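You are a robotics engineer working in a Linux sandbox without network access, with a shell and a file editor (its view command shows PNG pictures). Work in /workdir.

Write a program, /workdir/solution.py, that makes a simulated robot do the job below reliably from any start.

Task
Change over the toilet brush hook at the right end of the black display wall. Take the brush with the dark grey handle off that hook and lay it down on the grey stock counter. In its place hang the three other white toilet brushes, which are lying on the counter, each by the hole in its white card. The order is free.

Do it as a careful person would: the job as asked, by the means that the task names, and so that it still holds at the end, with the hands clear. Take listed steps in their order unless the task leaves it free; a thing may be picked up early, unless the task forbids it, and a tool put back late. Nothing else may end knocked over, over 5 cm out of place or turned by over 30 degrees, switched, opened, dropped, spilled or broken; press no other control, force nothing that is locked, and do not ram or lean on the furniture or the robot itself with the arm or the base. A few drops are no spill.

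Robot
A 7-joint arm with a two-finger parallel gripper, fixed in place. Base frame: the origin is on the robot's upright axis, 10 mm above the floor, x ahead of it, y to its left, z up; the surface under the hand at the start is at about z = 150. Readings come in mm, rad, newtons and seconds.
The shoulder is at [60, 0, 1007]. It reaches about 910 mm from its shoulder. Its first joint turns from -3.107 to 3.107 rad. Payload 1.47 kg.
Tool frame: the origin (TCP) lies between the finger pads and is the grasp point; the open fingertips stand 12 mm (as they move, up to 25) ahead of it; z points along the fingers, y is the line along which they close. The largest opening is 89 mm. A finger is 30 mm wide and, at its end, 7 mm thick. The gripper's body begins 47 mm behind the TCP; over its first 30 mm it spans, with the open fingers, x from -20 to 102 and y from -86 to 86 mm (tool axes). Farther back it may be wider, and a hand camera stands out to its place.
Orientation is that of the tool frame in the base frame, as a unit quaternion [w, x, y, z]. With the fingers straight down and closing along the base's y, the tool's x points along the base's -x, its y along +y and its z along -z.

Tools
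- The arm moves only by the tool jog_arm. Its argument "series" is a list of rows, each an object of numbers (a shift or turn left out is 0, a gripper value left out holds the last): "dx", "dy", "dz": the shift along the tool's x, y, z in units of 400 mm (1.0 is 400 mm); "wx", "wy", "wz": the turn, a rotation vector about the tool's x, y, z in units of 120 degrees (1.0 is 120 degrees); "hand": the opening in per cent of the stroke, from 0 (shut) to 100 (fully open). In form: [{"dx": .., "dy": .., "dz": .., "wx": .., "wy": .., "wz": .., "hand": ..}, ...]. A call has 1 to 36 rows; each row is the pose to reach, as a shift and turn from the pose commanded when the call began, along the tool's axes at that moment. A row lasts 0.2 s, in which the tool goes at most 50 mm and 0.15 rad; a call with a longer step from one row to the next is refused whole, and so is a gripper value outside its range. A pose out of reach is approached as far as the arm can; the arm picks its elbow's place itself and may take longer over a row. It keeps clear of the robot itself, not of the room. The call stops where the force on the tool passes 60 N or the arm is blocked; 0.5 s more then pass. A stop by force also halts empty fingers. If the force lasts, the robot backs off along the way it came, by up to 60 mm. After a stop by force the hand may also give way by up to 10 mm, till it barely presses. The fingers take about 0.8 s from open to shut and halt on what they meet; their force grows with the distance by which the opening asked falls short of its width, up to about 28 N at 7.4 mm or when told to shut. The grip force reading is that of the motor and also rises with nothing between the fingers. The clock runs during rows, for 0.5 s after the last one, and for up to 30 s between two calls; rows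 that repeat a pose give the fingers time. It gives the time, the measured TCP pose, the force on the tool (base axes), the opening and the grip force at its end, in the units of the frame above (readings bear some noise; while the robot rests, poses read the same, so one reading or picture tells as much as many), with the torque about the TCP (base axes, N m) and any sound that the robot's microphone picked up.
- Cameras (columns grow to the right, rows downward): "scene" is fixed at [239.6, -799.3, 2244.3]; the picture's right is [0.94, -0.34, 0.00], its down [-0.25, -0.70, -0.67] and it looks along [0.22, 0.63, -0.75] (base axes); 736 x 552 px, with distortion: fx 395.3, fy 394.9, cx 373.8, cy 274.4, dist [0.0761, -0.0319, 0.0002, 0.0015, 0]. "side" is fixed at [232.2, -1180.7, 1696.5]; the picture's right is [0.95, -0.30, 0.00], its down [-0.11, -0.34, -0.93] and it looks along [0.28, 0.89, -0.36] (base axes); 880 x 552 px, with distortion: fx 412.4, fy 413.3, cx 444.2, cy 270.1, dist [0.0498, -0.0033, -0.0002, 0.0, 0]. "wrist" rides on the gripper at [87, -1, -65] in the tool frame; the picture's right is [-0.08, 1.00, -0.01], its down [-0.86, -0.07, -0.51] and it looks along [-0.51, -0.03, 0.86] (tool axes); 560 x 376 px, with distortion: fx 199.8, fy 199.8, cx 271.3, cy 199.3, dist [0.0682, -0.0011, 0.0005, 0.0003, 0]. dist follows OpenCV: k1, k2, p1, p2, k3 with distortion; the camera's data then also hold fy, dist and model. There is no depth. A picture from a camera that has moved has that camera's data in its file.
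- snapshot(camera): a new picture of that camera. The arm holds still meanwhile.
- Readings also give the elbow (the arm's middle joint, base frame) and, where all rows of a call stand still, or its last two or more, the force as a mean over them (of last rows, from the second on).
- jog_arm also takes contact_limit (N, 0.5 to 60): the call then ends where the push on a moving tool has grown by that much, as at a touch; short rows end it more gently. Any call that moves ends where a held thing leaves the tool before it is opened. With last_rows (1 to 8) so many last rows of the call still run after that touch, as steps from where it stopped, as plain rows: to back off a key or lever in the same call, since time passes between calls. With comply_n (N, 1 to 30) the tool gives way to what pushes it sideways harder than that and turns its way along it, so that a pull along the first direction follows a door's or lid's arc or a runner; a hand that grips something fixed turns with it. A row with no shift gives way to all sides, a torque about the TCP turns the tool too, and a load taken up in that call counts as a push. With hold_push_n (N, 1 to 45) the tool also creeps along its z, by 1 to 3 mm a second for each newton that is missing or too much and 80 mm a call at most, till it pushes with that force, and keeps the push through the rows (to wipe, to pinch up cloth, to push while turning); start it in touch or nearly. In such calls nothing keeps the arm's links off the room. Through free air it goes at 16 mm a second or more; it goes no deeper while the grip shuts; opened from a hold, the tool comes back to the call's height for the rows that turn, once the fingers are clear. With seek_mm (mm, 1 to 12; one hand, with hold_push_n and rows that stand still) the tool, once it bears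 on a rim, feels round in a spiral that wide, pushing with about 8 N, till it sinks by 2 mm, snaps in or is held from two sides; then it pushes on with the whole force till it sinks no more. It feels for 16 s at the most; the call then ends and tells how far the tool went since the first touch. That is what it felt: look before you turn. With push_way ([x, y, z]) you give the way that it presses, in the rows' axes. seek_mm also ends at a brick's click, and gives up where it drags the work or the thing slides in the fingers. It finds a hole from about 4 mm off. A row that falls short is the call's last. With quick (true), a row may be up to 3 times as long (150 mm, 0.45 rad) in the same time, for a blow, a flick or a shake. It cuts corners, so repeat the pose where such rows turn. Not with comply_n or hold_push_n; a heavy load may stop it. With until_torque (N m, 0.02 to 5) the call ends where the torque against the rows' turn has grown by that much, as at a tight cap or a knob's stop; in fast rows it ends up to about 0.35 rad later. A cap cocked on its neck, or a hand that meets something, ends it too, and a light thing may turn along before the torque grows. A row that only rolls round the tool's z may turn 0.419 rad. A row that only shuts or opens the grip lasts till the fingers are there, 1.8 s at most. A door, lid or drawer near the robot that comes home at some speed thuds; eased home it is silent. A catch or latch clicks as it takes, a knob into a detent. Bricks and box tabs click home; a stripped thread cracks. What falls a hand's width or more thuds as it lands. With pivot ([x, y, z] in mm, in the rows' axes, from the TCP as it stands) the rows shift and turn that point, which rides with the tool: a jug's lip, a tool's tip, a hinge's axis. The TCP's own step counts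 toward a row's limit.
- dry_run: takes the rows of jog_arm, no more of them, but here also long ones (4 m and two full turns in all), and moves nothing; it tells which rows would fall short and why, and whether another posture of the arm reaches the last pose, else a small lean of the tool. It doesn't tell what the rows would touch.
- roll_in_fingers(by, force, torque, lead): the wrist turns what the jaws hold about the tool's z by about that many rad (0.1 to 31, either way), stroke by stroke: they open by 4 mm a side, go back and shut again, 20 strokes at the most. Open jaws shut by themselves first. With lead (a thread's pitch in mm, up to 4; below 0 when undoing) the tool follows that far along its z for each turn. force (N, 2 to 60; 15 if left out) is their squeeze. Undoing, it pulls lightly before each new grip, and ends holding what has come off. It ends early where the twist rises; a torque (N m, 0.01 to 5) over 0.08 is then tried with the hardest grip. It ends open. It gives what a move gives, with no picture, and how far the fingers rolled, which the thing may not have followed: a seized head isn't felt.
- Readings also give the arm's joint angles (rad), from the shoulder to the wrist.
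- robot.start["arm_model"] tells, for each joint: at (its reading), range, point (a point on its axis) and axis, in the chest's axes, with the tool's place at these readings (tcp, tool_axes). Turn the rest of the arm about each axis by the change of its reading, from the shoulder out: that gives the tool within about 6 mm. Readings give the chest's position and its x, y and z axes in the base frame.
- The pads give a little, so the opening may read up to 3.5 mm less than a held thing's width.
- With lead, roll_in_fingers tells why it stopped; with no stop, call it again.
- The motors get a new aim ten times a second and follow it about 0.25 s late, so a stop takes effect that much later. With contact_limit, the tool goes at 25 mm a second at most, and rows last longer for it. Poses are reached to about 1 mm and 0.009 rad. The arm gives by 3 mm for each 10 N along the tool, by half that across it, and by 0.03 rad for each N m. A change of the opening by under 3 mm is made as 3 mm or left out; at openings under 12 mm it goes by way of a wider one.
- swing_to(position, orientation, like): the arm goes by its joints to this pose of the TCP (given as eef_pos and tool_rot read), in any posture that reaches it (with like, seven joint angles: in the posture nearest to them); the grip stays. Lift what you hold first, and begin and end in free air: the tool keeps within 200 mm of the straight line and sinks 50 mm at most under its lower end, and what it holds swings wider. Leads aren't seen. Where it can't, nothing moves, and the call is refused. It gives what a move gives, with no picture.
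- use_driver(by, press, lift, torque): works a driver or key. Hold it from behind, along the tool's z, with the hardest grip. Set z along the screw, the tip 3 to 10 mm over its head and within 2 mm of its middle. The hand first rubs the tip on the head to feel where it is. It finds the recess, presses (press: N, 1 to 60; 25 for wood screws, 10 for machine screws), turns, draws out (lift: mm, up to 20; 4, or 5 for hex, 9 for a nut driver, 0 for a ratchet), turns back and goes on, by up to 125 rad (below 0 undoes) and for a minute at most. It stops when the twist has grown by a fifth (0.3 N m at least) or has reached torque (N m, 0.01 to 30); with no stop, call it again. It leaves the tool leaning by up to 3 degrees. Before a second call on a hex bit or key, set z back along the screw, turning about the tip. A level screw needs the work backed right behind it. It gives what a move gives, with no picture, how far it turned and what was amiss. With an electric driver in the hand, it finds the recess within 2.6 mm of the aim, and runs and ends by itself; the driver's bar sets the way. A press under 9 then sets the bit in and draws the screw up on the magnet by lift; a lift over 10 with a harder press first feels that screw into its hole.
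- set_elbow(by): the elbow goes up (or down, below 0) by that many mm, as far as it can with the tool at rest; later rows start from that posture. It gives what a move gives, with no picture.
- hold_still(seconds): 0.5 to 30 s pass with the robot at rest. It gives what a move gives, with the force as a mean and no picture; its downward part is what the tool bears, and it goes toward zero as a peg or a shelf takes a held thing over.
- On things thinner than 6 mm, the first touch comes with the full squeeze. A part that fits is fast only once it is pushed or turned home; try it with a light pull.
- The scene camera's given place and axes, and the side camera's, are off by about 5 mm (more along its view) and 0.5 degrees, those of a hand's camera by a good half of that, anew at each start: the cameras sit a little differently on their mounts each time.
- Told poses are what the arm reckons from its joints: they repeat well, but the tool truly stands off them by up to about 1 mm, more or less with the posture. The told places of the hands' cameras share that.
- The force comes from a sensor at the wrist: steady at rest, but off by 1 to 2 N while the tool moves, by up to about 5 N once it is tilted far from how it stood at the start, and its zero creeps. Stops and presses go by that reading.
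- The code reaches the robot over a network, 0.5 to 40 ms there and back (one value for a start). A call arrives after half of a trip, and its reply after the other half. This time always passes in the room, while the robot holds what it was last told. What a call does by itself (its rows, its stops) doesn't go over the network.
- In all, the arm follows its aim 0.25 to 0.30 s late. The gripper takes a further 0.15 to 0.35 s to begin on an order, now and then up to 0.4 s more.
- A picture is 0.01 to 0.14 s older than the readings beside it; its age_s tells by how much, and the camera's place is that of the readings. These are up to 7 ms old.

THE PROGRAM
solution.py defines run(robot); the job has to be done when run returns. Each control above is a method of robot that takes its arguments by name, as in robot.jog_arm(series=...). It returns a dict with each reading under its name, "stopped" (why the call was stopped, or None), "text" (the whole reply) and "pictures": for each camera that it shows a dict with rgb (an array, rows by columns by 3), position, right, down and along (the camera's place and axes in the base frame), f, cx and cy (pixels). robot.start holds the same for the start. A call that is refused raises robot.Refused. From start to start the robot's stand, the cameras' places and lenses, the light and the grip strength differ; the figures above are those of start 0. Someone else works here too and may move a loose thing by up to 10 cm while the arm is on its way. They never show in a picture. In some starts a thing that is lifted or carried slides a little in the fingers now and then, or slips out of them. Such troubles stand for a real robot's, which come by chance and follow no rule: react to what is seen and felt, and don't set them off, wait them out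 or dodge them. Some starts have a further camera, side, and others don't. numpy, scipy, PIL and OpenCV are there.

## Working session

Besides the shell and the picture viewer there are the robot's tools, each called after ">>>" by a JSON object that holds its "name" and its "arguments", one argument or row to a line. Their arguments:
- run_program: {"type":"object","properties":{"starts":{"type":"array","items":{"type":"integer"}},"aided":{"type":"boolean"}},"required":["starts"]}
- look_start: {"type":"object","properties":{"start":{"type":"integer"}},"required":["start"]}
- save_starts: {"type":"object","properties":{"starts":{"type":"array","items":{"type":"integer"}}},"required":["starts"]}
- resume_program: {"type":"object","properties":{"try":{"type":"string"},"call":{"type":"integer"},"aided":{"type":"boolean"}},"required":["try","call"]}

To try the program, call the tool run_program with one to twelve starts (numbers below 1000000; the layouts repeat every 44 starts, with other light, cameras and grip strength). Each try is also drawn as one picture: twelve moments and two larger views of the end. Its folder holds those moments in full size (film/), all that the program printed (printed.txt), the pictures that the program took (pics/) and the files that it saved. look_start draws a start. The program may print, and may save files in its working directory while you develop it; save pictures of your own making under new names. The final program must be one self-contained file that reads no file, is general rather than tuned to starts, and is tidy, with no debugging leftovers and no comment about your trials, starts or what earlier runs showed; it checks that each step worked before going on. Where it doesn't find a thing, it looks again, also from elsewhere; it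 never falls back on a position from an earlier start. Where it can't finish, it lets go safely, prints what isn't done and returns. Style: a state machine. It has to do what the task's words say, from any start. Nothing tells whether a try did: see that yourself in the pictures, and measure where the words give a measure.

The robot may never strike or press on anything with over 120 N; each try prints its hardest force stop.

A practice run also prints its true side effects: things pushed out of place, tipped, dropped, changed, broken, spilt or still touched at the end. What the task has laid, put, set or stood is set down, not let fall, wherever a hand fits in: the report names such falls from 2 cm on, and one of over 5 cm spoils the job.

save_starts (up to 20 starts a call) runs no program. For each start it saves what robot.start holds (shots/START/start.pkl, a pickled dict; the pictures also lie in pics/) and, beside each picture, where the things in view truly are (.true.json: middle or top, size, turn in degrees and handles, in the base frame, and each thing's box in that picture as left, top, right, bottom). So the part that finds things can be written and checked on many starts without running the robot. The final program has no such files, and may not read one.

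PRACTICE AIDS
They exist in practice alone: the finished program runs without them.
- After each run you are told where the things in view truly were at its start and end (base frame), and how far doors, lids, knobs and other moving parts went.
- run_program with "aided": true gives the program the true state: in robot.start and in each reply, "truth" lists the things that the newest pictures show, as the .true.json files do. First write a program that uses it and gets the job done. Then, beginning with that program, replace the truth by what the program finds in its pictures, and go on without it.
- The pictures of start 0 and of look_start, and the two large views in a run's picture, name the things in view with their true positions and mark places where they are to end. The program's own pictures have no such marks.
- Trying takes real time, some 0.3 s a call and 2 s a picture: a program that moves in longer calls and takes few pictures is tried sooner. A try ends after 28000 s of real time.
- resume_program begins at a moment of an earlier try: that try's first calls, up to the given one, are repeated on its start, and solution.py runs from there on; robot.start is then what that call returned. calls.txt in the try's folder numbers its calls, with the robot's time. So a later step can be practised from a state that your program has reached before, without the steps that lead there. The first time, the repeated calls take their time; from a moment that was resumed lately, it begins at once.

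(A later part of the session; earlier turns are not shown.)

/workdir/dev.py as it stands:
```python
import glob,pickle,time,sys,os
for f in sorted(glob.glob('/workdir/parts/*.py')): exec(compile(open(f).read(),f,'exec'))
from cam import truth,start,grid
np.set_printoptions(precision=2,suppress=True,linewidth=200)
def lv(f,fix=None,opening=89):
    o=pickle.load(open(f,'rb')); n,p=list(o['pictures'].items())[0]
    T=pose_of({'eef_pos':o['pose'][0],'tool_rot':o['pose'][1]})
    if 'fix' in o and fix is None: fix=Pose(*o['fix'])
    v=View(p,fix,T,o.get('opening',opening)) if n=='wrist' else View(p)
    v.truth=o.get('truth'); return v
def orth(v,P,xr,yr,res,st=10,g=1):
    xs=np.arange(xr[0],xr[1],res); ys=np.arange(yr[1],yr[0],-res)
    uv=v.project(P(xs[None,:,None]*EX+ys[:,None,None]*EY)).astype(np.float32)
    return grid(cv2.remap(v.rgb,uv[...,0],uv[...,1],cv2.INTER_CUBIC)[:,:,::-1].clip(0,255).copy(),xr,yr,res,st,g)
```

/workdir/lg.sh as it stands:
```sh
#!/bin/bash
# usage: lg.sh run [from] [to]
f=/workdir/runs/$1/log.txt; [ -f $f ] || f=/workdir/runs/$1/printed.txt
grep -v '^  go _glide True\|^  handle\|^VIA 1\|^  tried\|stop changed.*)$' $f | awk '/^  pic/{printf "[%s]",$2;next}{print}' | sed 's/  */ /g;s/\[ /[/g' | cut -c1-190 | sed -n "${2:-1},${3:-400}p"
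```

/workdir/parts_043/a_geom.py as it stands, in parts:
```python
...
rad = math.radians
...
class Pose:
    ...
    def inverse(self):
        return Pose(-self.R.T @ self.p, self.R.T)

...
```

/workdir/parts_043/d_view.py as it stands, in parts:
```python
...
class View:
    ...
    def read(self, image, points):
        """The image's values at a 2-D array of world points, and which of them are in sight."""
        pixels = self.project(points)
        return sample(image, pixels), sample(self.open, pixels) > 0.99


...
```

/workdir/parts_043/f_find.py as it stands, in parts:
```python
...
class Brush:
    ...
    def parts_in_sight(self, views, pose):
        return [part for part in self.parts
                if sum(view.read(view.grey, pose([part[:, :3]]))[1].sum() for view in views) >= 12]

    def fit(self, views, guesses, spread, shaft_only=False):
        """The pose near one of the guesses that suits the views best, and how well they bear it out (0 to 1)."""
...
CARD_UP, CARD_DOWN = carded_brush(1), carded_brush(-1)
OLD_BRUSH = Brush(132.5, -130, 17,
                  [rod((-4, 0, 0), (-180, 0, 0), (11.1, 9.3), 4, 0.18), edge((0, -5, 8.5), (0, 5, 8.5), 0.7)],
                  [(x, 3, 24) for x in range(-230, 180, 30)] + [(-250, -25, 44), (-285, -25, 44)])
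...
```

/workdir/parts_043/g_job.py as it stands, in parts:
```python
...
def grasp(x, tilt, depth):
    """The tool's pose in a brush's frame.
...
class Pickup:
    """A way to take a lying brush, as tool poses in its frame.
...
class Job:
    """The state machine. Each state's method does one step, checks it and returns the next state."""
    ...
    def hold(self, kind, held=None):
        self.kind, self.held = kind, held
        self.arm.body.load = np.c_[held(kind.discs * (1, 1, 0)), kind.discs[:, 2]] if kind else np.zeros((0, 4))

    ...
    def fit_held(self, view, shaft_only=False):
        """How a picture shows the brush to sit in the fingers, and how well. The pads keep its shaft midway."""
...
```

```bash
cd /workdir && ./lg.sh 043_start256 | grep -v "lying\|again\|without" | cut -c1-160 | head -50; echo; ./lg.sh 043_start214 | grep -v "lying\|again\|without" | cut -c1-160 | sed -n 5,110p
```

```text
== SURVEY 0.0
[1][2][3][4][5]calib [0.59 0.41 5.59] [-0.12 -0.22 0.07] h 912.56 n [68, 90, 74, 69, 97, 100, 92, 54, 84, 50] res 0.1 arm 1.6
counter [166. -616.2 912.6] [0. 0. -41.]
== FIND_OLD 32.0
[6][7][8]hanging [('[590. -119.3 1523.5] [1.1 0. -41. ]', 0.94), ('[449.2 -172.9 1578.5] [0.4 1.1 -41. ]', 0.39)]
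[9][10][11][12][13]old [584.5 -123.3 1522.1] [1. 0.4 -41. ] 0.95 eye [583.7 -125.7 1658.6] [0. 0. -41.] hook [565.6 -110.1 1658.9] [0. 0. -41.] 0.98
== UNHOOK 69.5
[14] grip 18.8 [0.0, 0.3, 0.5] 28.6
[15] held [0.96] hole [239.2 1.3 144.7] d [0. 0.2 -1.2] [0. -0. -0.1] 18.8
 depth 23.830015188202253 [584.6 -123.1 1525.3] [1. 0.4 -41. ]
[16] held [0.96] hole [239.3 1.5 144.6] d [0. 0. -1.2] [0. -0. -0.1] 18.8
== LAY_DOWN 96.1
[17][18][19][20] held [0.86] hole [228.3 4.1 162.7] d [0. -1. -7.] [-0. 3.3 -0.4] 18.8
 place [-22. -740.8 929.6] [-10. 0. -31.]
[21] held [0.9] hole [238.7 0.8 145.2] d [0. 0.4 -1.8] [0. -4.8 0.6] 18.8
 laid at -0.0 True [0.0, 0.3, 1.2]
[22] old lies [93.7 -807.2 923.2] [-0. 0.7 -31.3] 0.8958333333333333
== MEASURE_HOOK 130.8
[23][24][25]hook [564.8 -110.2 1658.6] [0. 0. -41.2] 0.98
== PICK 148.6
 take True [318.8 -633.8 922.9] [-1.5 0.5 -41.2] 0/48/8 True
 grip 18.8 [-0.1, 0.1, 1.0] 28.0
 rocked [0.4, -0.1, 1.7] True [-1.6 0.12 0.24 2.21 1.59 0.47 -2.05] [93.]
[31] held [0.9, 0.95] hole [183.4 -0.7 198.2] d [1.6 -1. -5.1] [4.4 -1.1 0.5] 18.8
== HANG 183.0
 attitude [0. 13. 0.]
VIA 2 lack 0 off 0.67 [12. 42.] [-1.59 -0.08 0.19 2.15 1.2 0.57 -1.59] [0.18 -0.84 0. 2.49 -2.23 1.27 1.87]
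[32] held [0.95, 0.95] hole [177.9 -0.2 201.6] d [-1.1 1.1 6.4] [-0.7 2.8 -0.5] 18.8
[33] held [0.95, 0.95] hole [177.2 -0.1 202. ] d [-0.2 0.2 1. ] [0.1 0.4 -0.1] 18.8
 hole at [-45. -0.2 13.5] [0.0, 0.2, -0.1]
[34] held [0.95, 0.95] hole [176.7 -1.1 202.7] d [0.2 0.3 -0.2] [-0.1 0.2 0.2] 18.8
 hole at [-8.6 0.2 5.4] [-0.1, 0.4, -0.3]
[35] held [0.95, 0.95] hole [177.3 -0.5 201.9] d [-0.2 -0.1 0.2] [0. -0.2 -0.1] 18.8
 slid None [0.3, 0.3, -0.9] [663.6 -194.9 1657.3] [-0.2 0.2 -41.5]
 borne [0.0, 0.3, 2.1] [130.5 1.2 -3.2]
[36] hangs [124.5 2.1 -3.5] [0.98, 0.98, 0.95] [660.4 -193.9 1509.8] [-0.9 0.1 -40.7]
== PICK 230.5
 take True [75.3 -512.4 922.3] [-1.1 0.6 138.9] 0/0/6 False
 grip 18.8 [0.5, 0.2, 1.0] 28.0
 rocked [0.5, 0.2, 1.0] True [-1.33 0.47 -0.09 1.5 0.07 1.18 2.42] [93.]
[42] held [0.85] hole [264.2 0.7 9.6] d [0. 0. 0.8] [0. -0.4 -0.2] 18.8
== LAY_DOWN 261.5
[43] held [0.85] hole [264.2 0.6 9.7] d [0. 0. 0.5] [-0. 0.1 0. ] 18.8
 place [142.4 -536. 924.1] [0. 0. -26.]
[44] held [0.59] hole [261.7 1.5 -26.6] d [0.4 -1.9 2.3] [0. -7.7 0.2] 18.8
 laid at 27.2 True [0.2, 0.0, 0.5]
 laid at 27.2 True [0.2, 0.1, 1.1]
 laid at 24.2 True [0.6, -0.1, 1.1]
== PICK 282.6
 take True [237.3 -580.2 922.9] [-1.3 0.8 -27.9] 0/48/8 True

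[6][7][8]hanging [('[393.7 281.9 1513.2] [-1.3 1.5 5.1]', 0.94)]
[9][10][11][12][13]old [392.9 277.5 1513.1] [0.8 0.4 5.1] 0.89 eye [393.9 275.7 1649.6] [0. 0. 5.1] hook [369.9 272.9 1650.5] [-0. -0.1 5.1] 0.98
== UNHOOK 82.3
[14] grip 18.9 [-0.4, -1.6, 1.2] 28.2
[15] held [0.96] hole [240.1 0.4 142.9] d [0. -0.1 -1.2] [-0. -0.4 -0.1] 18.9
 depth 24.42519641838072 [393.1 277.8 1516.5] [0.8 0.4 5.1]
[16] held [0.96] hole [237.7 0.7 147.1] d [0. -0.1 -0.2] [0. 0.8 -0.1] 18.9
== LAY_DOWN 109.3
[17][18][19][20] held [0.87] hole [228.9 2.4 163.2] d [0.9 -0.9 -5.3] [0. 3.7 -0.3] 18.9
 place [434.7 -576.6 920.6] [0. 0. 15.1]
[21] held [0.94] hole [237.7 0.2 148.8] d [0. 1. -1.9] [0. -4.1 0.3] 18.9
 laid at 0.6 True [0.1, -1.0, -1.6]
[22] old lies [560.8 -542.2 913.4] [0. 0.4 15.3] 0.9113475177304964
== MEASURE_HOOK 143.9
[23][24][25]hook [371. 273. 1650.1] [-0. 0. 5.1] 0.98
== PICK 164.5
 take True [576.8 -269.4 913.5] [-1.5 0.6 5. ] 0/48/14 True
 grip 18.9 [-0.2, -0.5, 0.6] 27.3
 rocked [-0.1, -1.5, -2.2] True [-0.31 -0.12 -0.47 2.48 1.51 0.61 -2.15] [90.]
[31] held [0.9, 0.89, 0.95] hole [176.3 1.3 195.3] d [0.5 -1. -1.7] [3.5 0.4 -0. ] 18.9
== HANG 203.5
 attitude [0. 13. 0.]
REFUSED [0.81 -0.9 0.12 2.4 -1.76 1.49 1.44] [1.03 -0.99 0.3 2.59 -1.94 1.54 1.63]
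VIA 2 lack 0 off 0.19 [69. 28.] [0.81 -0.9 0.12 2.4 -1.76 1.49 1.44] [1.03 -0.99 0.3 2.59 -1.94 1.54 1.63]
[32] held [0.95, 0.67, 0.95] hole [197.2 0.4 169.6] d [-3.3 0.7 2.8] [-0.5 -6.7 0.4] 18.9
[33] held [0.89, 0.95] hole [197.8 1.5 168.7] d [-0.1 -0.5 -0.5] [0.2 -0.4 -0.1] 18.9
 hole at [-44. 0.3 13.5] [-0.6, -1.7, -1.3]
[34] held [0.92, 0.95] hole [197.6 1.3 168.6] d [-0.2 0.5 0. ] [-0.2 0. -0.1] 18.9
 hole at [-7.2 -0.9 3.9] [-0.3, -1.5, -1.4]
[35] held [0.92, 0.95] hole [197.5 1.5 168.4] d [-0.2 -0.2 -0.2] [-0. -0.1 0. ] 18.9
 slid None [-0.6, -1.4, -0.5] [501.9 284.6 1649.9] [-0. 0.4 5.2]
 borne [-0.5, -1.1, 2.5] [130.5 0.4 -3.5]
[36] hangs [121.4 1.8 -3.9] [0.98, 0.98, 0.95] [493.2 283.2 1501. ] [-1. 0.7 5.7]
== PICK 259.5
 take False [389.6 -458.2 915.1] [1.5 0.1 -174.9] 0/0/6 False
 grip 18.9 [0.0, 0.4, 0.7] 28.2
 rocked [0.0, 0.4, 0.7] True [-0.75 0.57 -0.03 1.37 -0.01 1.18 2.28] [93.]
[42] held [0.95] hole [264.2 0.7 16. ] d [0. -0.2 0.6] [-0. -0.4 -0.1] 18.9
== LAY_DOWN 291.8
[43] held [0.95] hole [264.2 0.5 16.3] d [0. 0.1 0. ] [-0. 0.1 0. ] 18.9
 place [385.4 -496.8 915.1] [0. 0. 15.1]
[44] held [0.79] hole [266.2 0.5 21.3] d [2.1 -0.6 2.5] [0. 1.7 0.1] 18.9
 laid at 2.0 True [0.1, 0.0, -1.5]
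== PICK 313.0
 take False [490.2 -468.9 916.4] [1. 0.1 15. ] 0/44/-2 True
 grip 18.9 [-0.1, -0.2, 0.7] 28.0
 rocked [0.2, -1.1, -2.3] True [-1.46 0.44 0.17 1.73 0.89 1.17 -2.01] [93.]
[50] held [0.94, 0.89, 0.95] hole [196.1 0.6 198.9] d [0.7 -0.6 -1.7] [-3.4 0.4 0. ] 18.5
== HANG 346.3
 attitude [0. 13. 0.]
[51] held [0.95, 0.89, 0.95] hole [198. -0.7 179.8] d [-11.8 -0.4 3. ] [-0.1 -2.7 0.2] 18.9
[52] held [0.71, 0.89, 0.95] hole [198.3 -0.5 179.3] d [-0.1 0.3 -0.4] [0.2 -0.2 -0.1] 18.9
 hole at [-44.4 1. 13.5] [-0.3, -1.6, -1.7]
[53] held [0.57, 0.89, 0.95] hole [198.4 -0.4 178.9] d [-0.3 -0.2 0.1] [-0.2 -0. 0. ] 18.9
 hole at [-7.4 -0.2 3.9] [-0.5, -1.7, -1.5]
[54] held [0.57, 0.89, 0.95] hole [197.6 -0.6 180.2] d [0.3 -0.2 1.3] [0.1 0.6 0.1] 18.9
 slid None [-0.6, -1.3, -1.3] [452. 279.9 1650.5] [0.1 -0.2 4.8]
 borne [-0.4, -1.1, 3.2] [80.4 -0.8 -2.7]
[55] hangs [74.5 -0.8 -3.4] [0.74, 0.94, 0.95] [440.9 280.8 1501.5] [0.9 0.5 4.8]
== PICK 393.9
 take True [321. -360.9 914.4] [-1. 0.6 -174.8] 0/0/6 False
 grip 18.9 [0.3, 0.0, 0.5] 27.4
 rocked [0.3, 0.0, 0.5] True [-0.7 0.19 -0.06 1.91 0.04 1.04 2.28] [93.]
[61] held [0.95] hole [264.1 0.8 8.5] d [0. -0.3 0.2] [-0. -0.8 -0.1] 18.9
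== LAY_DOWN 426.1
[62] held [0.95] hole [264.1 0.8 8.6] d [0. 0. 0.1] [-0. 0. 0.] 18.9
 place [409.2 -410.3 915.1] [0. 0. 5.1]
[63] held [0.63] hole [259.3 -1.8 -33.2] d [-0.6 1.3 1.6] [-0. -9.1 0.3] 18.9
 laid at 6.4 True [0.3, 0.3, -1.6]
== PICK 446.5
 take True [519.9 -402.6 914.4] [-1.6 0.7 5. ] 0/48/14 True
 grip 18.9 [0.3, -0.4, 0.4] 28.2
 rocked [0.1, -1.0, -2.4] True [-1.09 0.14 -0.06 2.19 1.29 0.92 -2.15] [93.]
[69] held [0.9, 0.9, 0.95] hole [175.5 0. 198.8] d [2.6 -0.6 -2.1] [3.7 1. 0.1] 18.9
== HANG 478.1
 attitude [0. 13. 0.]
[70] held [0.95, 0.0, 0.88] hole [214.7 -1.3 143.5] d [-6.6 -0.3 0.2] [-2.7 -14.9 0.9] 19.2
 held [0.95] hole [224.9 -0.3 139.4] d [0. 0. 0.7] [-0. -17.2 1.2] 19.2
[71] held [0.73] hole [230.3 6.4 131. ] d [0.5 1.1 1.4] [-0.3 -2. -1.6] 19.2
HANG: the card cannot be brought before the hook
== LAY_DOWN 507.9
[72][73][74][75] held [0.86] hole [243.5 1.3 99.2] d [0. -2.1 -10.3] [0.1 -10. 2.1] 19.2
 place [410.1 -420.7 915.1] [0. 0. 5.1]
[76] held [0.87] hole [255.8 1.1 43.3] d [0. 0.1 -1. ] [0. -13.1 0.8] 19.2
 laid at 2.8 True [0.3, -0.3, -1.7]
== MEASURE_HOOK 538.9
[77][78][79]hook [371.3 273.4 1650.4] [0. -0. 5.2] 0.98
== PICK 557.7
 take True [510.3 -411.6 913.8] [-1.7 0.6 5.2] 0/48/14 True
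 grip 18.9 [0.0, 0.1, 0.2] 27.6
 rocked [-0.1, -1.1, -2.3] True [-1.12 0.15 -0.06 2.18 1.27 0.94 -2.17] [93.]
[85] held [0.9, 0.9, 0.95] hole [175.6 1.2 197.3] d [1.5 -0.8 -1.6] [3.9 0.9 -0.1] 18.9
== HANG 594.3
 attitude [0. 13. 0.]
[86] held [0.95, 0.67, 0.95] hole [195.1 0.2 174.8] d [-2.4 0.4 3. ] [-2.6 -6. 0.4] 18.9
[87] held [0.54, 0.95] hole [194.6 0.8 175.9] d [0.3 0.3 -0.9] [-0.1 0. -0.2] 18.9
 hole at [-44.6 -1. 14.4] [-0.3, -1.5, -1.5]
[88] held [0.86, 0.95] hole [195.5 0.7 173.4] d [-1. -0.2 -1.2] [0.2 -0.8 0.1] 18.9
 hole at [-10. 0.1 3.1] [-0.2, -1.2, -1.6]
[89] held [0.92, 0.95] hole [196.7 0.6 172.9] d [0.6 0. -0.4] [-0. -0.3 0. ] 18.9
 slid None [-0.4, -1.0, -1.3] [404.6 275.7 1650.3] [0.2 -0.1 5.2]
 borne [-0.4, -0.9, 2.7] [33. -0.5 -3.4]
[90] hangs [27. -0.2 -3.4] [0.63, 0.98, 0.95] [402.7 274.1 1501.9] [-0.8 -0.5 6.3]
== CHECK_HOOK 640.6
VIA 2 lack 0 off 1.15 [16. 60.] [1.01 -0.71 0.13 2.45 -2.33 1.31 2.07] [-2.42 -1.02 0.9 2.29 -2.66 2.65 -0.27]
[91][92][93] shaft [36.4 9. -255.2] 0.83
```

```bash
cd /workdir && ./lg.sh 043_start256 | grep -v "again\|without" | cut -c1-160 | sed -n '/take False.*-10\/-10/,/== HANG/p' | head -50; echo; ./lg.sh 043_start257 | grep -v "lying\|again\|without" | cut -c1-160 | tail -42
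```

```text
 take False [53.1 -629.2 926.2] [0.6 0.4 139. ] -10/-10/6 False
 grip 18.8 [0.4, 0.4, 0.7] 27.8
 rocked [0.4, 0.4, 0.7] True [-1.46 0.82 -0.06 0.96 0.17 1.24 2.31] [93.]
[61] held [0.78] hole [260.3 0.5 -28.9] d [0. 0.1 -1.2] [-0. -1.1 -0.1] 18.8
== LAY_DOWN 391.2
[62] held [0.8] hole [260.1 0.6 -29.8] d [0. -0.1 0.1] [0. -0.2 0. ] 18.8
 place [166.2 -556.7 924.1] [0. 0. -41.]
[63] held [0.83] hole [168.7 3.1 -181.9] d [4.5 -0.5 -5.4] [0.3 -42.3 -0.4] 18.8
LAY_DOWN: the brush has shifted in the fingers, and its place is out of reach
== LAY_DOWN 401.3
[64][65][66][67] held [0.65] hole [261.3 -3.6 -43.8] d [0.1 -1.9 0.2] [0.2 38.1 1.9] 18.8
[68][69] OFF [-1.52 0. 0. 1.51 -0.44 1.19 0.84] [0.32 -0. -0.32 0. 0. -0. 0. ]
[70] place [206.8 -606. 924.1] [0. 0. -26.]
[71] held [0.53] hole [224.5 -8. -124.4] d [0.2 1.1 0.7] [0.2 -19.8 0.8] 18.8
LAY_DOWN: the brush has shifted in the fingers, and its place is out of reach
== LAY_DOWN 430.7
[72][73][74][75] held [0.61] hole [257.7 -6.6 -55.5] d [0.4 -0.1 2.5] [0.5 17.8 -0.4] 18.8
 place [173.3 -660.4 924.1] [0. 0. -6.]
[76] held [0.36] hole [249.7 -6.4 -78.7] d [0. 0.5 3.8] [-0.1 -4.6 -0.1] 18.8
 laid at 31.8 True [0.1, 0.5, 1.9]
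 laid at 32.0 True [0.8, 0.5, 1.7]
 laid at 31.5 True [0.6, 0.1, 0.7]
LAY_DOWN: the brush does not come to rest on the counter's top
== LAY_DOWN 459.3
[77][78][79][80] held [0.95] hole [267. 5.2 -14.7] d [0.6 0.1 0.7] [-0.2 9.6 -2.7] 18.8
 place [179. -526. 924.1] [0. 0. -56.]
[81] held [0.54] hole [264.3 -0.4 -31.1] d [0. -0.3 -0.1] [0. -3.8 1.4] 18.8
 laid at 3.3 True [0.2, 0.4, 1.0]
== PICK 487.7
[82][83][84] lying False [238. -613.1 925.5] [1.3 0.1 -56.9] [0.99, 0.99, 0.98] 0.3
 take False [238. -613.1 925.5] [1.3 0.1 -56.9] 0/44/-2 True
 grip 18.8 [0.2, -0.2, 0.4] 28.2
 rocked [0.5, 0.2, 1.6] True [-1.13 -0.09 -0.22 2.42 1.63 0.26 -1.87] [93.]
[87] held [0.81, 0.82, 0.95] hole [204.9 0.8 192.4] d [2.7 -1.4 -6.4] [-5.2 -3.1 0.1] 18.3
== HANG 516.1

[62] held [0.95] hole [264.1 0. 24.6] d [0. 0. -0.3] [-0. -0.3 0. ] 18.7
 place [407.5 -342.5 925.3] [0. 0. 6.4]
[63] held [0.68] hole [264.2 0.7 21.6] d [0. -0.2 -1. ] [-0. -0.9 -0.1] 18.7
 laid at 7.3 True [0.4, 0.4, -0.5]
== PICK 440.8
 take False [518.3 -328.5 926. ] [1.2 0.3 6.7] 0/44/-2 True
 grip 18.3 [0.1, 0.4, 0.3] 28.0
 rocked [0.0, 0.7, 0.0] True [-0.69 -0.09 -0.4 2.39 1.14 0.87 -2. ] [93.]
[69] held [0.96, 0.87, 0.95] hole [200.1 -0.9 195. ] d [0.8 -0.2 -0.8] [-5.7 -0.7 0.3] 18.3
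== HANG 473.1
 attitude [0. 13. 0.]
[70] held [0.96, 0.78, 0.95] hole [207.8 -1.7 185.3] d [-1. -0.3 4.1] [-2.8 -1.8 -0. ] 18.3
[71] held [0.8, 0.86] hole [209.2 -2.6 189.2] d [3.6 1. -4.5] [-0.9 -0.6 0. ] 18.3
 hole at [-44.9 0.1 13.4] [0.2, 0.6, -1.5]
[72] held [0.78, 0.86] hole [214.2 -2.5 180. ] d [-2.1 1.2 -3.9] [-1. -3.1 -0.7] 18.3
 MISS None
[73] held [0.91, 0.86] hole [215.5 -2.3 178.3] d [0. 0.4 -2.8] [-0.2 -1.1 -0.2] 18.3
 hole at [-44.2 0.7 13.2] [0.0, 0.9, -1.9]
[74] held [0.89, 0.86] hole [216.5 -2. 176. ] d [-0.6 0.3 -1.4] [-0.2 -0.9 -0.2] 18.3
 hole at [-10.4 -0.3 4.9] [0.4, 0.9, 0.3]
[75] held [0.78, 0.94] hole [223.7 -1.7 165.6] d [0. -0.4 0.1] [-1. -2.7 -0.5] 18.7
 MISS None
[76] held [0.78, 0.94] hole [222.8 -1.6 167.3] d [0.1 0.4 -0.3] [0.1 0.3 -0. ] 18.7
 hole at [-44.1 -0.6 9.9] [-0.1, 0.9, -1.6]
[77] held [0.9, 0.67] hole [223.8 -0.4 169.4] d [2.1 0.1 0.9] [3.1 0.5 -0.3] 18.7
 MISS stopped in row 16: the force on the tool changed by as much as was asked; the commanded pose now lies on the row's line, as far along as the tool got
[78] held [0.88, 0.94] hole [222.3 0.5 168.3] d [-1.9 -0.2 -0.3] [-2.5 -0.1 -0.1] 18.7
 hole at [-45.7 0.4 15.8] [0.1, 1.1, -1.5]
[79] held [0.9, 0.94] hole [223.5 0.2 166.7] d [0.1 -0.2 -0.3] [-0.6 -0.5 0. ] 18.7
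 hole at [-8.7 0.1 8.4] [-0.1, 1.2, -1.8]
[80] held [0.8, 0.94] hole [223. 0.3 167.5] d [0. 0. 0.3] [0.1 0.3 0. ] 18.7
 slid None [0.1, 0.9, -1.6] [439.8 308.6 1659.4] [0.1 -0.3 1.4]
 borne [-0.6, 1.3, 1.3] [31.5 -0.6 0.1]
[81] hangs [33.1 -2.7 -3.4] [0.76, 0.97, 0.95] [440.4 308.2 1510.4] [0.8 -1.3 2.3]
== CHECK_HOOK 559.5
[82][83][84] shaft [35.8 14.2 -255.2] 0.84
 shaft [82.1 6.2 -255.2] 0.9
 shaft [111.1 -11.1 -255.2] 0.57
 shaft [128. 3.2 -255.2] 0.85
== CHECK_COUNTER 590.1
[85][86][87] old lies [529.7 -525.2 931.6] [0. -1.3 1.3] 0.96581589958159
Done: the hook is changed over.
```

```bash
cd /workdir && for s in 225 6; do ./lg.sh 043_start$s | grep -v "lying\|again\|without\|TIGHT" | cut -c1-160 | tail -28 | head -23; echo; done; grep -h "laid at" runs/043*/log.txt | awk '{printf "%s ",$3}'; echo; grep -h "^hook" runs/043*/log.txt
```

```text
 take False [165.9 -675.9 914.1] [0.9 -0. -43.6] 0/44/-2 True
 grip 18.8 [-0.2, -0.1, 0.1] 27.5
 rocked [0.4, -0.1, 0.5] True [-1.93 0.22 0.21 2.09 1.24 0.69 -1.91] [93.]
[72] held [0.91, 0.82, 0.95] hole [208.5 -1. 183.3] d [-0.9 -0.6 -0.8] [-7.2 -3.9 0.2] 18.4
== HANG 466.4
 attitude [0. 13. 0.]
[73] held [0.57, 0.95] hole [206.2 -0.2 185.7] d [-0.1 -0.5 2.7] [0.9 1.4 -0. ] 18.4
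[74] held [0.62, 0.95] hole [208.2 -0.9 183.2] d [-0.2 0.9 -1.4] [-1. -1. -0.1] 18.4
 hole at [-43.2 0.3 14.2] [0.4, -0.6, -0.4]
[75] held [0.64, 0.95] hole [207.3 -0.7 184.5] d [0.1 -0.7 1.4] [-0.3 0.7 0.1] 18.4
 hole at [-8.2 0.3 4. ] [0.3, -0.4, -0.3]
[76] held [0.88, 0.76] hole [172.7 -3.6 185.9] d [-24.2 1.7 -5.5] [0.7 4. 1. ] 18.4
 MISS None
[77] held [0.51, 0.9, 0.95] hole [193.6 2.3 197.9] d [23.3 -0.4 1.1] [-0.5 -1. -1.5] 18.4
 hole at [-44.7 -0.9 13.4] [0.8, -0.7, -0.8]
[78] held [0.64, 0.91, 0.95] hole [191.1 1.8 201.1] d [0.6 -1.1 4.2] [0.1 1.8 0.5] 18.4
 hole at [-3.9 1.5 2.9] [0.3, -0.5, -0.3]
[79] held [0.48, 0.91, 0.95] hole [189. 2.1 202.3] d [-0.5 -0.5 2.1] [0.4 1. 0.1] 18.4
 slid None [0.4, -0.6, -0.5] [576.3 -238.8 1648.3] [0. 0.1 -49.4]
 borne [0.2, -0.6, 1.1] [33.8 0.2 -4.1]
[80] hangs [31.9 0.1 -4.9] [0.75, 0.92, 0.95] [573.4 -232.8 1497.7] [0.5 0.5 -49.3]
== CHECK_HOOK 534.2
[81][82][83] shaft [37.2 13.9 -255.2] 0.86

 take False [712.1 155.6 922.9] [1.1 0.2 49.2] 0/44/-2 True
 grip 18.4 [0.4, -0.1, -1.2] 28.1
 rocked [-0.6, -1.2, -1.7] True [-0.24 0.14 0.18 2.15 1.24 0.68 -1.89] [93.]
[69] held [0.96, 0.96, 0.95] hole [202.8 0.4 193.7] d [1.9 -0.5 -1.6] [-5.5 -1.5 0. ] 18.4
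== HANG 469.6
 attitude [0. 10. 15.]
[70] held [0.51, 0.96, 0.95] hole [201.6 -0.3 193.5] d [-1. -0.2 0.8] [0.2 0.3 0.2] 18.4
[71] held [0.7, 0.8, 0.88] hole [201.9 -0.2 190.4] d [-1.9 0. 3. ] [-1.1 0.1 -0.1] 18.4
 hole at [-44.5 -0.6 13. ] [-1.2, -3.9, -2.1]
[72] held [0.72, 0.96, 0.95] hole [200.5 -1.3 194.5] d [1.9 0. -0.5] [0.3 0.7 0.3] 18.4
 hole at [-4.8 4.2 5.7] [-1.1, -3.6, -2.5]
[73] held [0.75, 0.95, 0.88] hole [203.4 0.4 187.1] d [-2.9 0.1 -0.4] [-0.7 -1.7 -0.6] 18.4
 MISS None
[74] held [0.68, 0.96, 0.95] hole [201. -2. 195.] d [3.6 -0.1 -0.1] [0.9 1.6 0.7] 18.4
 hole at [-45. 0.5 13.7] [-1.2, -4.0, -2.6]
[75] held [0.8, 0.84, 0.88] hole [203.1 -0.4 188. ] d [-3.3 0.2 0.1] [-0.9 -1.4 -0.6] 18.4
 hole at [-13.8 -4. 2. ] [-1.2, -4.1, -2.2]
[76] held [0.8, 0.96, 0.95] hole [200.4 -2.1 194.8] d [2.7 -0.1 -0.1] [0.9 1.5 0.6] 18.4
 slid None [-0.5, -3.6, -2.8] [155.7 559.4 1656. ] [-0. 0.1 48.9]
 borne [-1.4, -3.8, 0.7] [33. 0.1 -2.7]
[77] hangs [29.3 -0.3 -3.6] [0.57, 0.93, 0.95] [148.8 553.5 1507.5] [0.9 0.6 49.4]
== CHECK_HOOK 531.6
[78][79][80] shaft [31.3 11.3 -255.2] 0.92

0.6 2.0 6.4 2.8 -0.5 0.0 6.3 2.8 10.1 5.6 -0.2 3.9 3.9 -0.6 6.2 7.3 -0.3 0.1 10.8 0.6 1.0 4.1 -1.2 -0.5 2.5 -0.0 27.2 27.2 24.2 31.8 32.0 31.5 3.3 -0.3 1.9 7.3 0.2 9.0 -0.5 0.1 5.9 
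hook [ 371.   273.  1650.1] [-0.   0.   5.1] 0.98
hook [ 371.3  273.4 1650.4] [ 0.  -0.   5.2] 0.98
hook [ 359.   262.  1662.1] [-0.   0.1  5.5] 0.88
hook [ 554.2 -212.7 1647.8] [ -0.   -0.  -49.4] 0.98
hook [ 132.8  534.8 1655.6] [-0.  0. 49.] 0.98
hook [ 441.5  167.6 1664.6] [ 0.   0.1 -6.9] 0.98
hook [ 512.8  -86.  1650.8] [  0.    0.1 -43.8] 0.98
hook [ 550.1 -107.1 1659.8] [ -0.    0.  -40.2] 0.98
hook [ 546.6 -204.5 1647.7] [ -0.    0.  -48.1] 0.98
hook [ 564.8 -110.2 1658.6] [  0.    0.  -41.2] 0.98
hook [ 407.1  307.9 1659.1] [-0.   0.   1.4] 0.98
hook [ 371.5  273.1 1650.2] [-0.  -0.1  5.2] 0.98
hook [ 133.9  533.5 1656.3] [-0.   0.  48.9] 0.98
```

```bash
cd /workdir && cat > t36.py <<'E'
exec(open('dev.py').read())
# montage of saved wrist pictures: run n n n ...
ims=[]
for a in sys.argv[2:]:
    r,n=a.split(':'); v=lv(f'runs/{r}/w{int(n):03d}.pkl'); im=v.rgb[:,:,::-1].clip(0,255).astype(np.uint8).copy()
    cv2.putText(im,a,(5,370),0,.5,(0,0,255),1); ims.append(im)
while len(ims)%3: ims.append(ims[0]*0)
cv2.imwrite('v/'+sys.argv[1]+'.png',np.vstack([np.hstack(ims[i:i+3]) for i in range(0,len(ims),3)]))
E
python3 t36.py m43a 043_start256:62 043_start256:63 043_start256:44 043_start257:70 043_start257:71 043_start257:72 043_start257:75 043_start225:76 043_start6:73
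```

```text
(no output)
```

View /workdir/v/m43a.png

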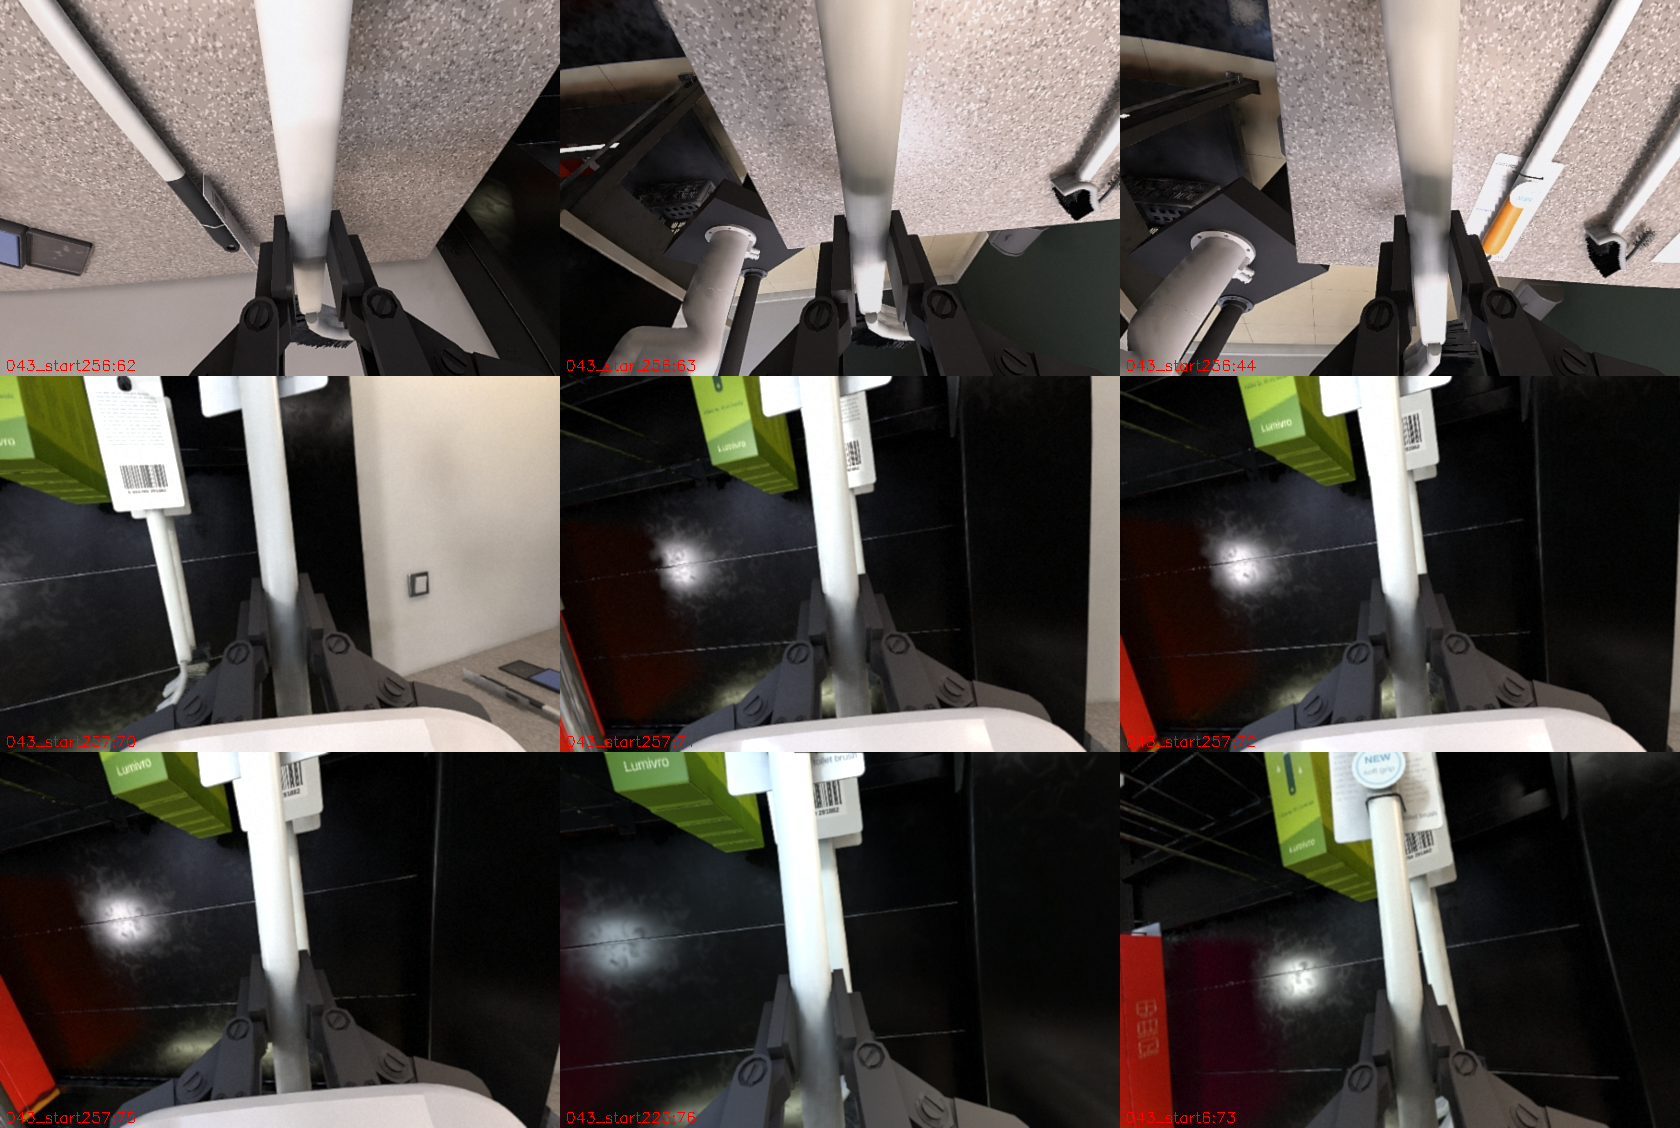

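```bash
cd /workdir && cat > t37.py <<'E'
exec(open('dev.py').read())
import re,io,contextlib
def carries(r):
    out=[]; st=None
    for l in open(r+'/log.txt'):
        if l.startswith('=='): st=l.split()[1]
        if l.startswith('  pic'): n=int(l.split()[1])
        if l.startswith('  take'):
            a,b,c=map(int,l.split()[-2].split('/')); k=CARD_UP if l.split()[1]=='True' else CARD_DOWN
            out.append((k,Pickup(k.balance+c,rad(a),rad(b)).hold.inverse(),l.split()[1][0]+l.split()[-2],[]))
        if l.startswith('  grip') and st=='UNHOOK': out.append((OLD_BRUSH,grasp(-127,rad(30),11).inverse(),'old',[]))
        if l.startswith('  held') and (st,n) not in out[-1][3]: out[-1][3].append((st,n))
    return out
class A: width=18.8; body=type('B',(),{})()
if __name__=='__main__':
  for a in sys.argv[1:]:
    r,*sel=a.split(':'); r='runs/'+r
    for ci,(k,held,name,pics) in enumerate(carries(r)):
        if sel and str(ci) not in sel: continue
        j=Job.__new__(Job); j.arm=A(); j.hold(k,held); print(r[5:],ci,name)
        for st,n in pics:
            v=lv(f'{r}/w{n:03d}.pkl')
            kept=k.fit([v],[v.tool*j.held],np.zeros(6))[1]; ks=k.shares
            with contextlib.redirect_stdout(io.StringIO()): h,s=j.fit_held(v,len(k.parts_in_sight([v],v.tool*j.held))<2)
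            seen=lambda h:int(v.read(v.grey,(v.tool*h)([k.parts[0][:,:3]]))[1].sum())
            print(f'   {st[:2]} {n} kept {kept:.2f} {ks} n{seen(j.held)} new {s:.2f} {k.shares} n{seen(h)} dhole',j.held.inverse()(h(k.hole)).round(1)-k.hole)
            if s>kept+.1 and (s>.85 or len(k.shares)>1): j.hold(k,h)
E
python3 t37.py 043_start256:2:4 043_start214:4:5 043_start257:5 043_start225:5 043_start6:5
```

```text
043_start256 2 T0/0/6
   PI 42 kept 0.68 [0.68] n86 new 0.85 [0.85] n86 dhole [ 0.  -0.7  2.6]
   LA 43 kept 0.83 [0.83] n86 new 0.85 [0.85] n86 dhole [ 0.   0.1 -0.1]
   LA 44 kept 0.25 [0.25] n86 new 0.47 [0.47] n86 dhole [-0.1  1.9  7.3]
043_start256 4 F-10/-10/6
   PI 61 kept 0.79 [0.79] n86 new 0.78 [0.78] n86 dhole [ 0.  -0.5  3.7]
   LA 62 kept 0.69 [0.69] n86 new 0.80 [0.8] n86 dhole [ 0.  -0.6  4.2]
   LA 63 kept 0.15 [0.15] n86 new 0.85 [0.85] n74 dhole [-62.8   5.9 168.2]
   LA 67 kept 0.13 [0.13] n74 new 0.67 [0.67] n84 dhole [ -46.8    1.9 -144. ]
   LA 71 kept 0.01 [0.01] n74 new 0.89 [0.89] n90 dhole [ -4.6  -4.7 -45. ]
   LA 75 kept 0.46 [0.46] n90 new 0.87 [0.87] n90 dhole [ 0.   1.4 -1.9]
   LA 76 kept 0.00 [0.0] n90 new 0.94 [0.94] n90 dhole [-0.1  0.5 -3.4]
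   LA 80 kept 0.00 [0.0] n90 new 0.81 [0.81] n90 dhole [ 0.  -4.2  0.5]
   LA 81 kept 0.00 [0.0] n90 new 0.55 [0.55] n90 dhole [ 0.  -4.5 -0.3]
043_start214 4 T0/0/6
   PI 61 kept 0.69 [0.69] n86 new 0.95 [0.95] n86 dhole [-0.1 -0.8  3.8]
   LA 62 kept 0.95 [0.95] n86 new 0.95 [0.95] n86 dhole [ 0.   0.1 -0.1]
   LA 63 kept 0.50 [0.5] n86 new 0.78 [0.78] n90 dhole [-62.4  -4.6 164.2]
043_start214 5 T0/48/14
   PI 69 kept 0.14 [0.58, 0.0, 0.26] n70 new 0.91 [0.9, 0.9, 0.95] n72 dhole [ 2.6 -0.  -6.6]
   HA 70 kept 0.03 [0.18, 0.0, 0.0] n72 new 0.30 [0.95, 0.0, 0.88] n72 dhole [-16.    5.6  65.6]
   HA 71 kept 0.54 [0.74, 0.47] n72 new 0.80 [0.77, 0.88] n74 dhole [-0.2 -0.7  4.6]
   LA 75 kept 0.16 [0.32, 0.11] n74 new 0.71 [0.74, 0.7] n68 dhole [-16.6   1.6  16.8]
   LA 76 kept 0.18 [0.24, 0.17] n68 new 0.59 [0.72, 0.55] n70 dhole [-4.5 12.9 36.2]
043_start257 5 F0/44/-2
   PI 69 kept 0.19 [0.96, 0.0, 0.17] n76 new 0.90 [0.96, 0.87, 0.95] n78 dhole [0.9 0.9 2.3]
   HA 70 kept 0.21 [0.63, 0.13, 0.12] n78 new 0.84 [0.96, 0.78, 0.95] n78 dhole [-1.  -0.4 12.3]
   HA 71 kept 0.51 [0.48, 0.59] n76 new 0.82 [0.8, 0.86] n80 dhole [ 3.6  1.1 -1.8]
   HA 72 kept 0.57 [0.52, 0.7] n80 new 0.80 [0.78, 0.86] n82 dhole [-2.3 -1.8 10.1]
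   HA 73 kept 0.84 [0.83, 0.86] n80 new 0.88 [0.91, 0.86] n82 dhole [ 0.  -0.6  2. ]
   HA 74 kept 0.83 [0.96, 0.78] n82 new 0.88 [0.91, 0.86] n82 dhole [-0.3 -1.   2.2]
   HA 75 kept 0.21 [0.52, 0.11] n82 new 0.84 [0.81, 0.94] n84 dhole [-0.3 -3.1 12.7]
   HA 76 kept 0.83 [0.85, 0.83] n82 new 0.89 [0.87, 0.94] n82 dhole [ 1.2  1.4 -5.5]
   HA 77 kept 0.28 [0.94, 0.07] n82 new 0.76 [0.88, 0.71] n84 dhole [  6.1   4.4 -30.1]
   HA 78 kept 0.23 [0.79, 0.05] n84 new 0.87 [0.85, 0.91] n82 dhole [-7.3 -0.1 21.1]
   HA 79 kept 0.71 [0.91, 0.65] n82 new 0.88 [0.86, 0.94] n84 dhole [-1.3 -1.3  7.1]
   HA 80 kept 0.80 [0.76, 0.94] n84 new 0.82 [0.78, 0.94] n84 dhole [-0.6 -0.6  1.7]
043_start225 5 F0/44/-2
   PI 72 kept 0.36 [0.82, 0.47, 0.21] n80 new 0.86 [0.91, 0.82, 0.95] n80 dhole [-1.2  1.  16.6]
   HA 73 kept 0.61 [0.53, 0.83] n80 new 0.66 [0.57, 0.95] n80 dhole [-0.2 -0.4 -3.4]
   HA 74 kept 0.56 [0.46, 0.86] n80 new 0.69 [0.6, 0.95] n80 dhole [-0.3 -0.3  0.7]
   HA 75 kept 0.67 [0.58, 0.95] n80 new 0.78 [0.9, 0.74] n64 dhole [-32.5   6.2 -23.2]
   HA 76 kept 0.28 [0.87, 0.24, 0.14] n64 new 0.60 [0.46, 0.82, 0.95] n80 dhole [30.  -3.9 28.5]
   HA 77 kept 0.22 [0.22, 0.24] n80 new 0.69 [0.61, 0.95] n80 dhole [ -1.8  -0.4 -19.2]
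   HA 78 kept 0.67 [0.6, 0.9, 0.74] n80 new 0.74 [0.64, 0.9, 0.95] n78 dhole [ 0.6  1.8 -7.7]
   HA 79 kept 0.63 [0.5, 0.81, 0.95] n80 new 0.74 [0.66, 0.85, 0.95] n82 dhole [-0.1 -0.8  3.3]
043_start6 5 F0/44/-2
   PI 69 kept 0.22 [0.89, 0.0, 0.43] n78 new 0.95 [0.96, 0.96, 0.95] n80 dhole [ 1.9 -0.4  5.1]
   HA 70 kept 0.58 [0.46, 0.96, 0.69] n80 new 0.66 [0.51, 0.96, 0.95] n78 dhole [-1.   0.7 -0.6]
   HA 71 kept 0.62 [0.57, 0.76, 0.69] n80 new 0.75 [0.7, 0.8, 0.9] n76 dhole [-2.9  0.4  1.9]
   HA 72 kept 0.61 [0.73, 0.53, 0.79] n76 new 0.80 [0.72, 0.96, 0.95] n78 dhole [ 1.7  1.5 -3.8]
   HA 73 kept 0.72 [0.8, 0.66, 0.86] n78 new 0.81 [0.75, 0.95, 0.88] n76 dhole [-3.  -2.4  7. ]
   HA 74 kept 0.78 [0.7, 0.96, 0.95] n78 new 0.77 [0.68, 0.96, 0.95] n78 dhole [ 0.7  0.8 -0.2]
   HA 75 kept 0.64 [0.78, 0.56, 0.83] n78 new 0.82 [0.8, 0.86, 0.88] n76 dhole [-2.6 -1.5  6.2]
   HA 76 kept 0.62 [0.75, 0.55, 0.76] n76 new 0.85 [0.8, 0.96, 0.95] n78 dhole [ 2.6  2.5 -6.5]
```

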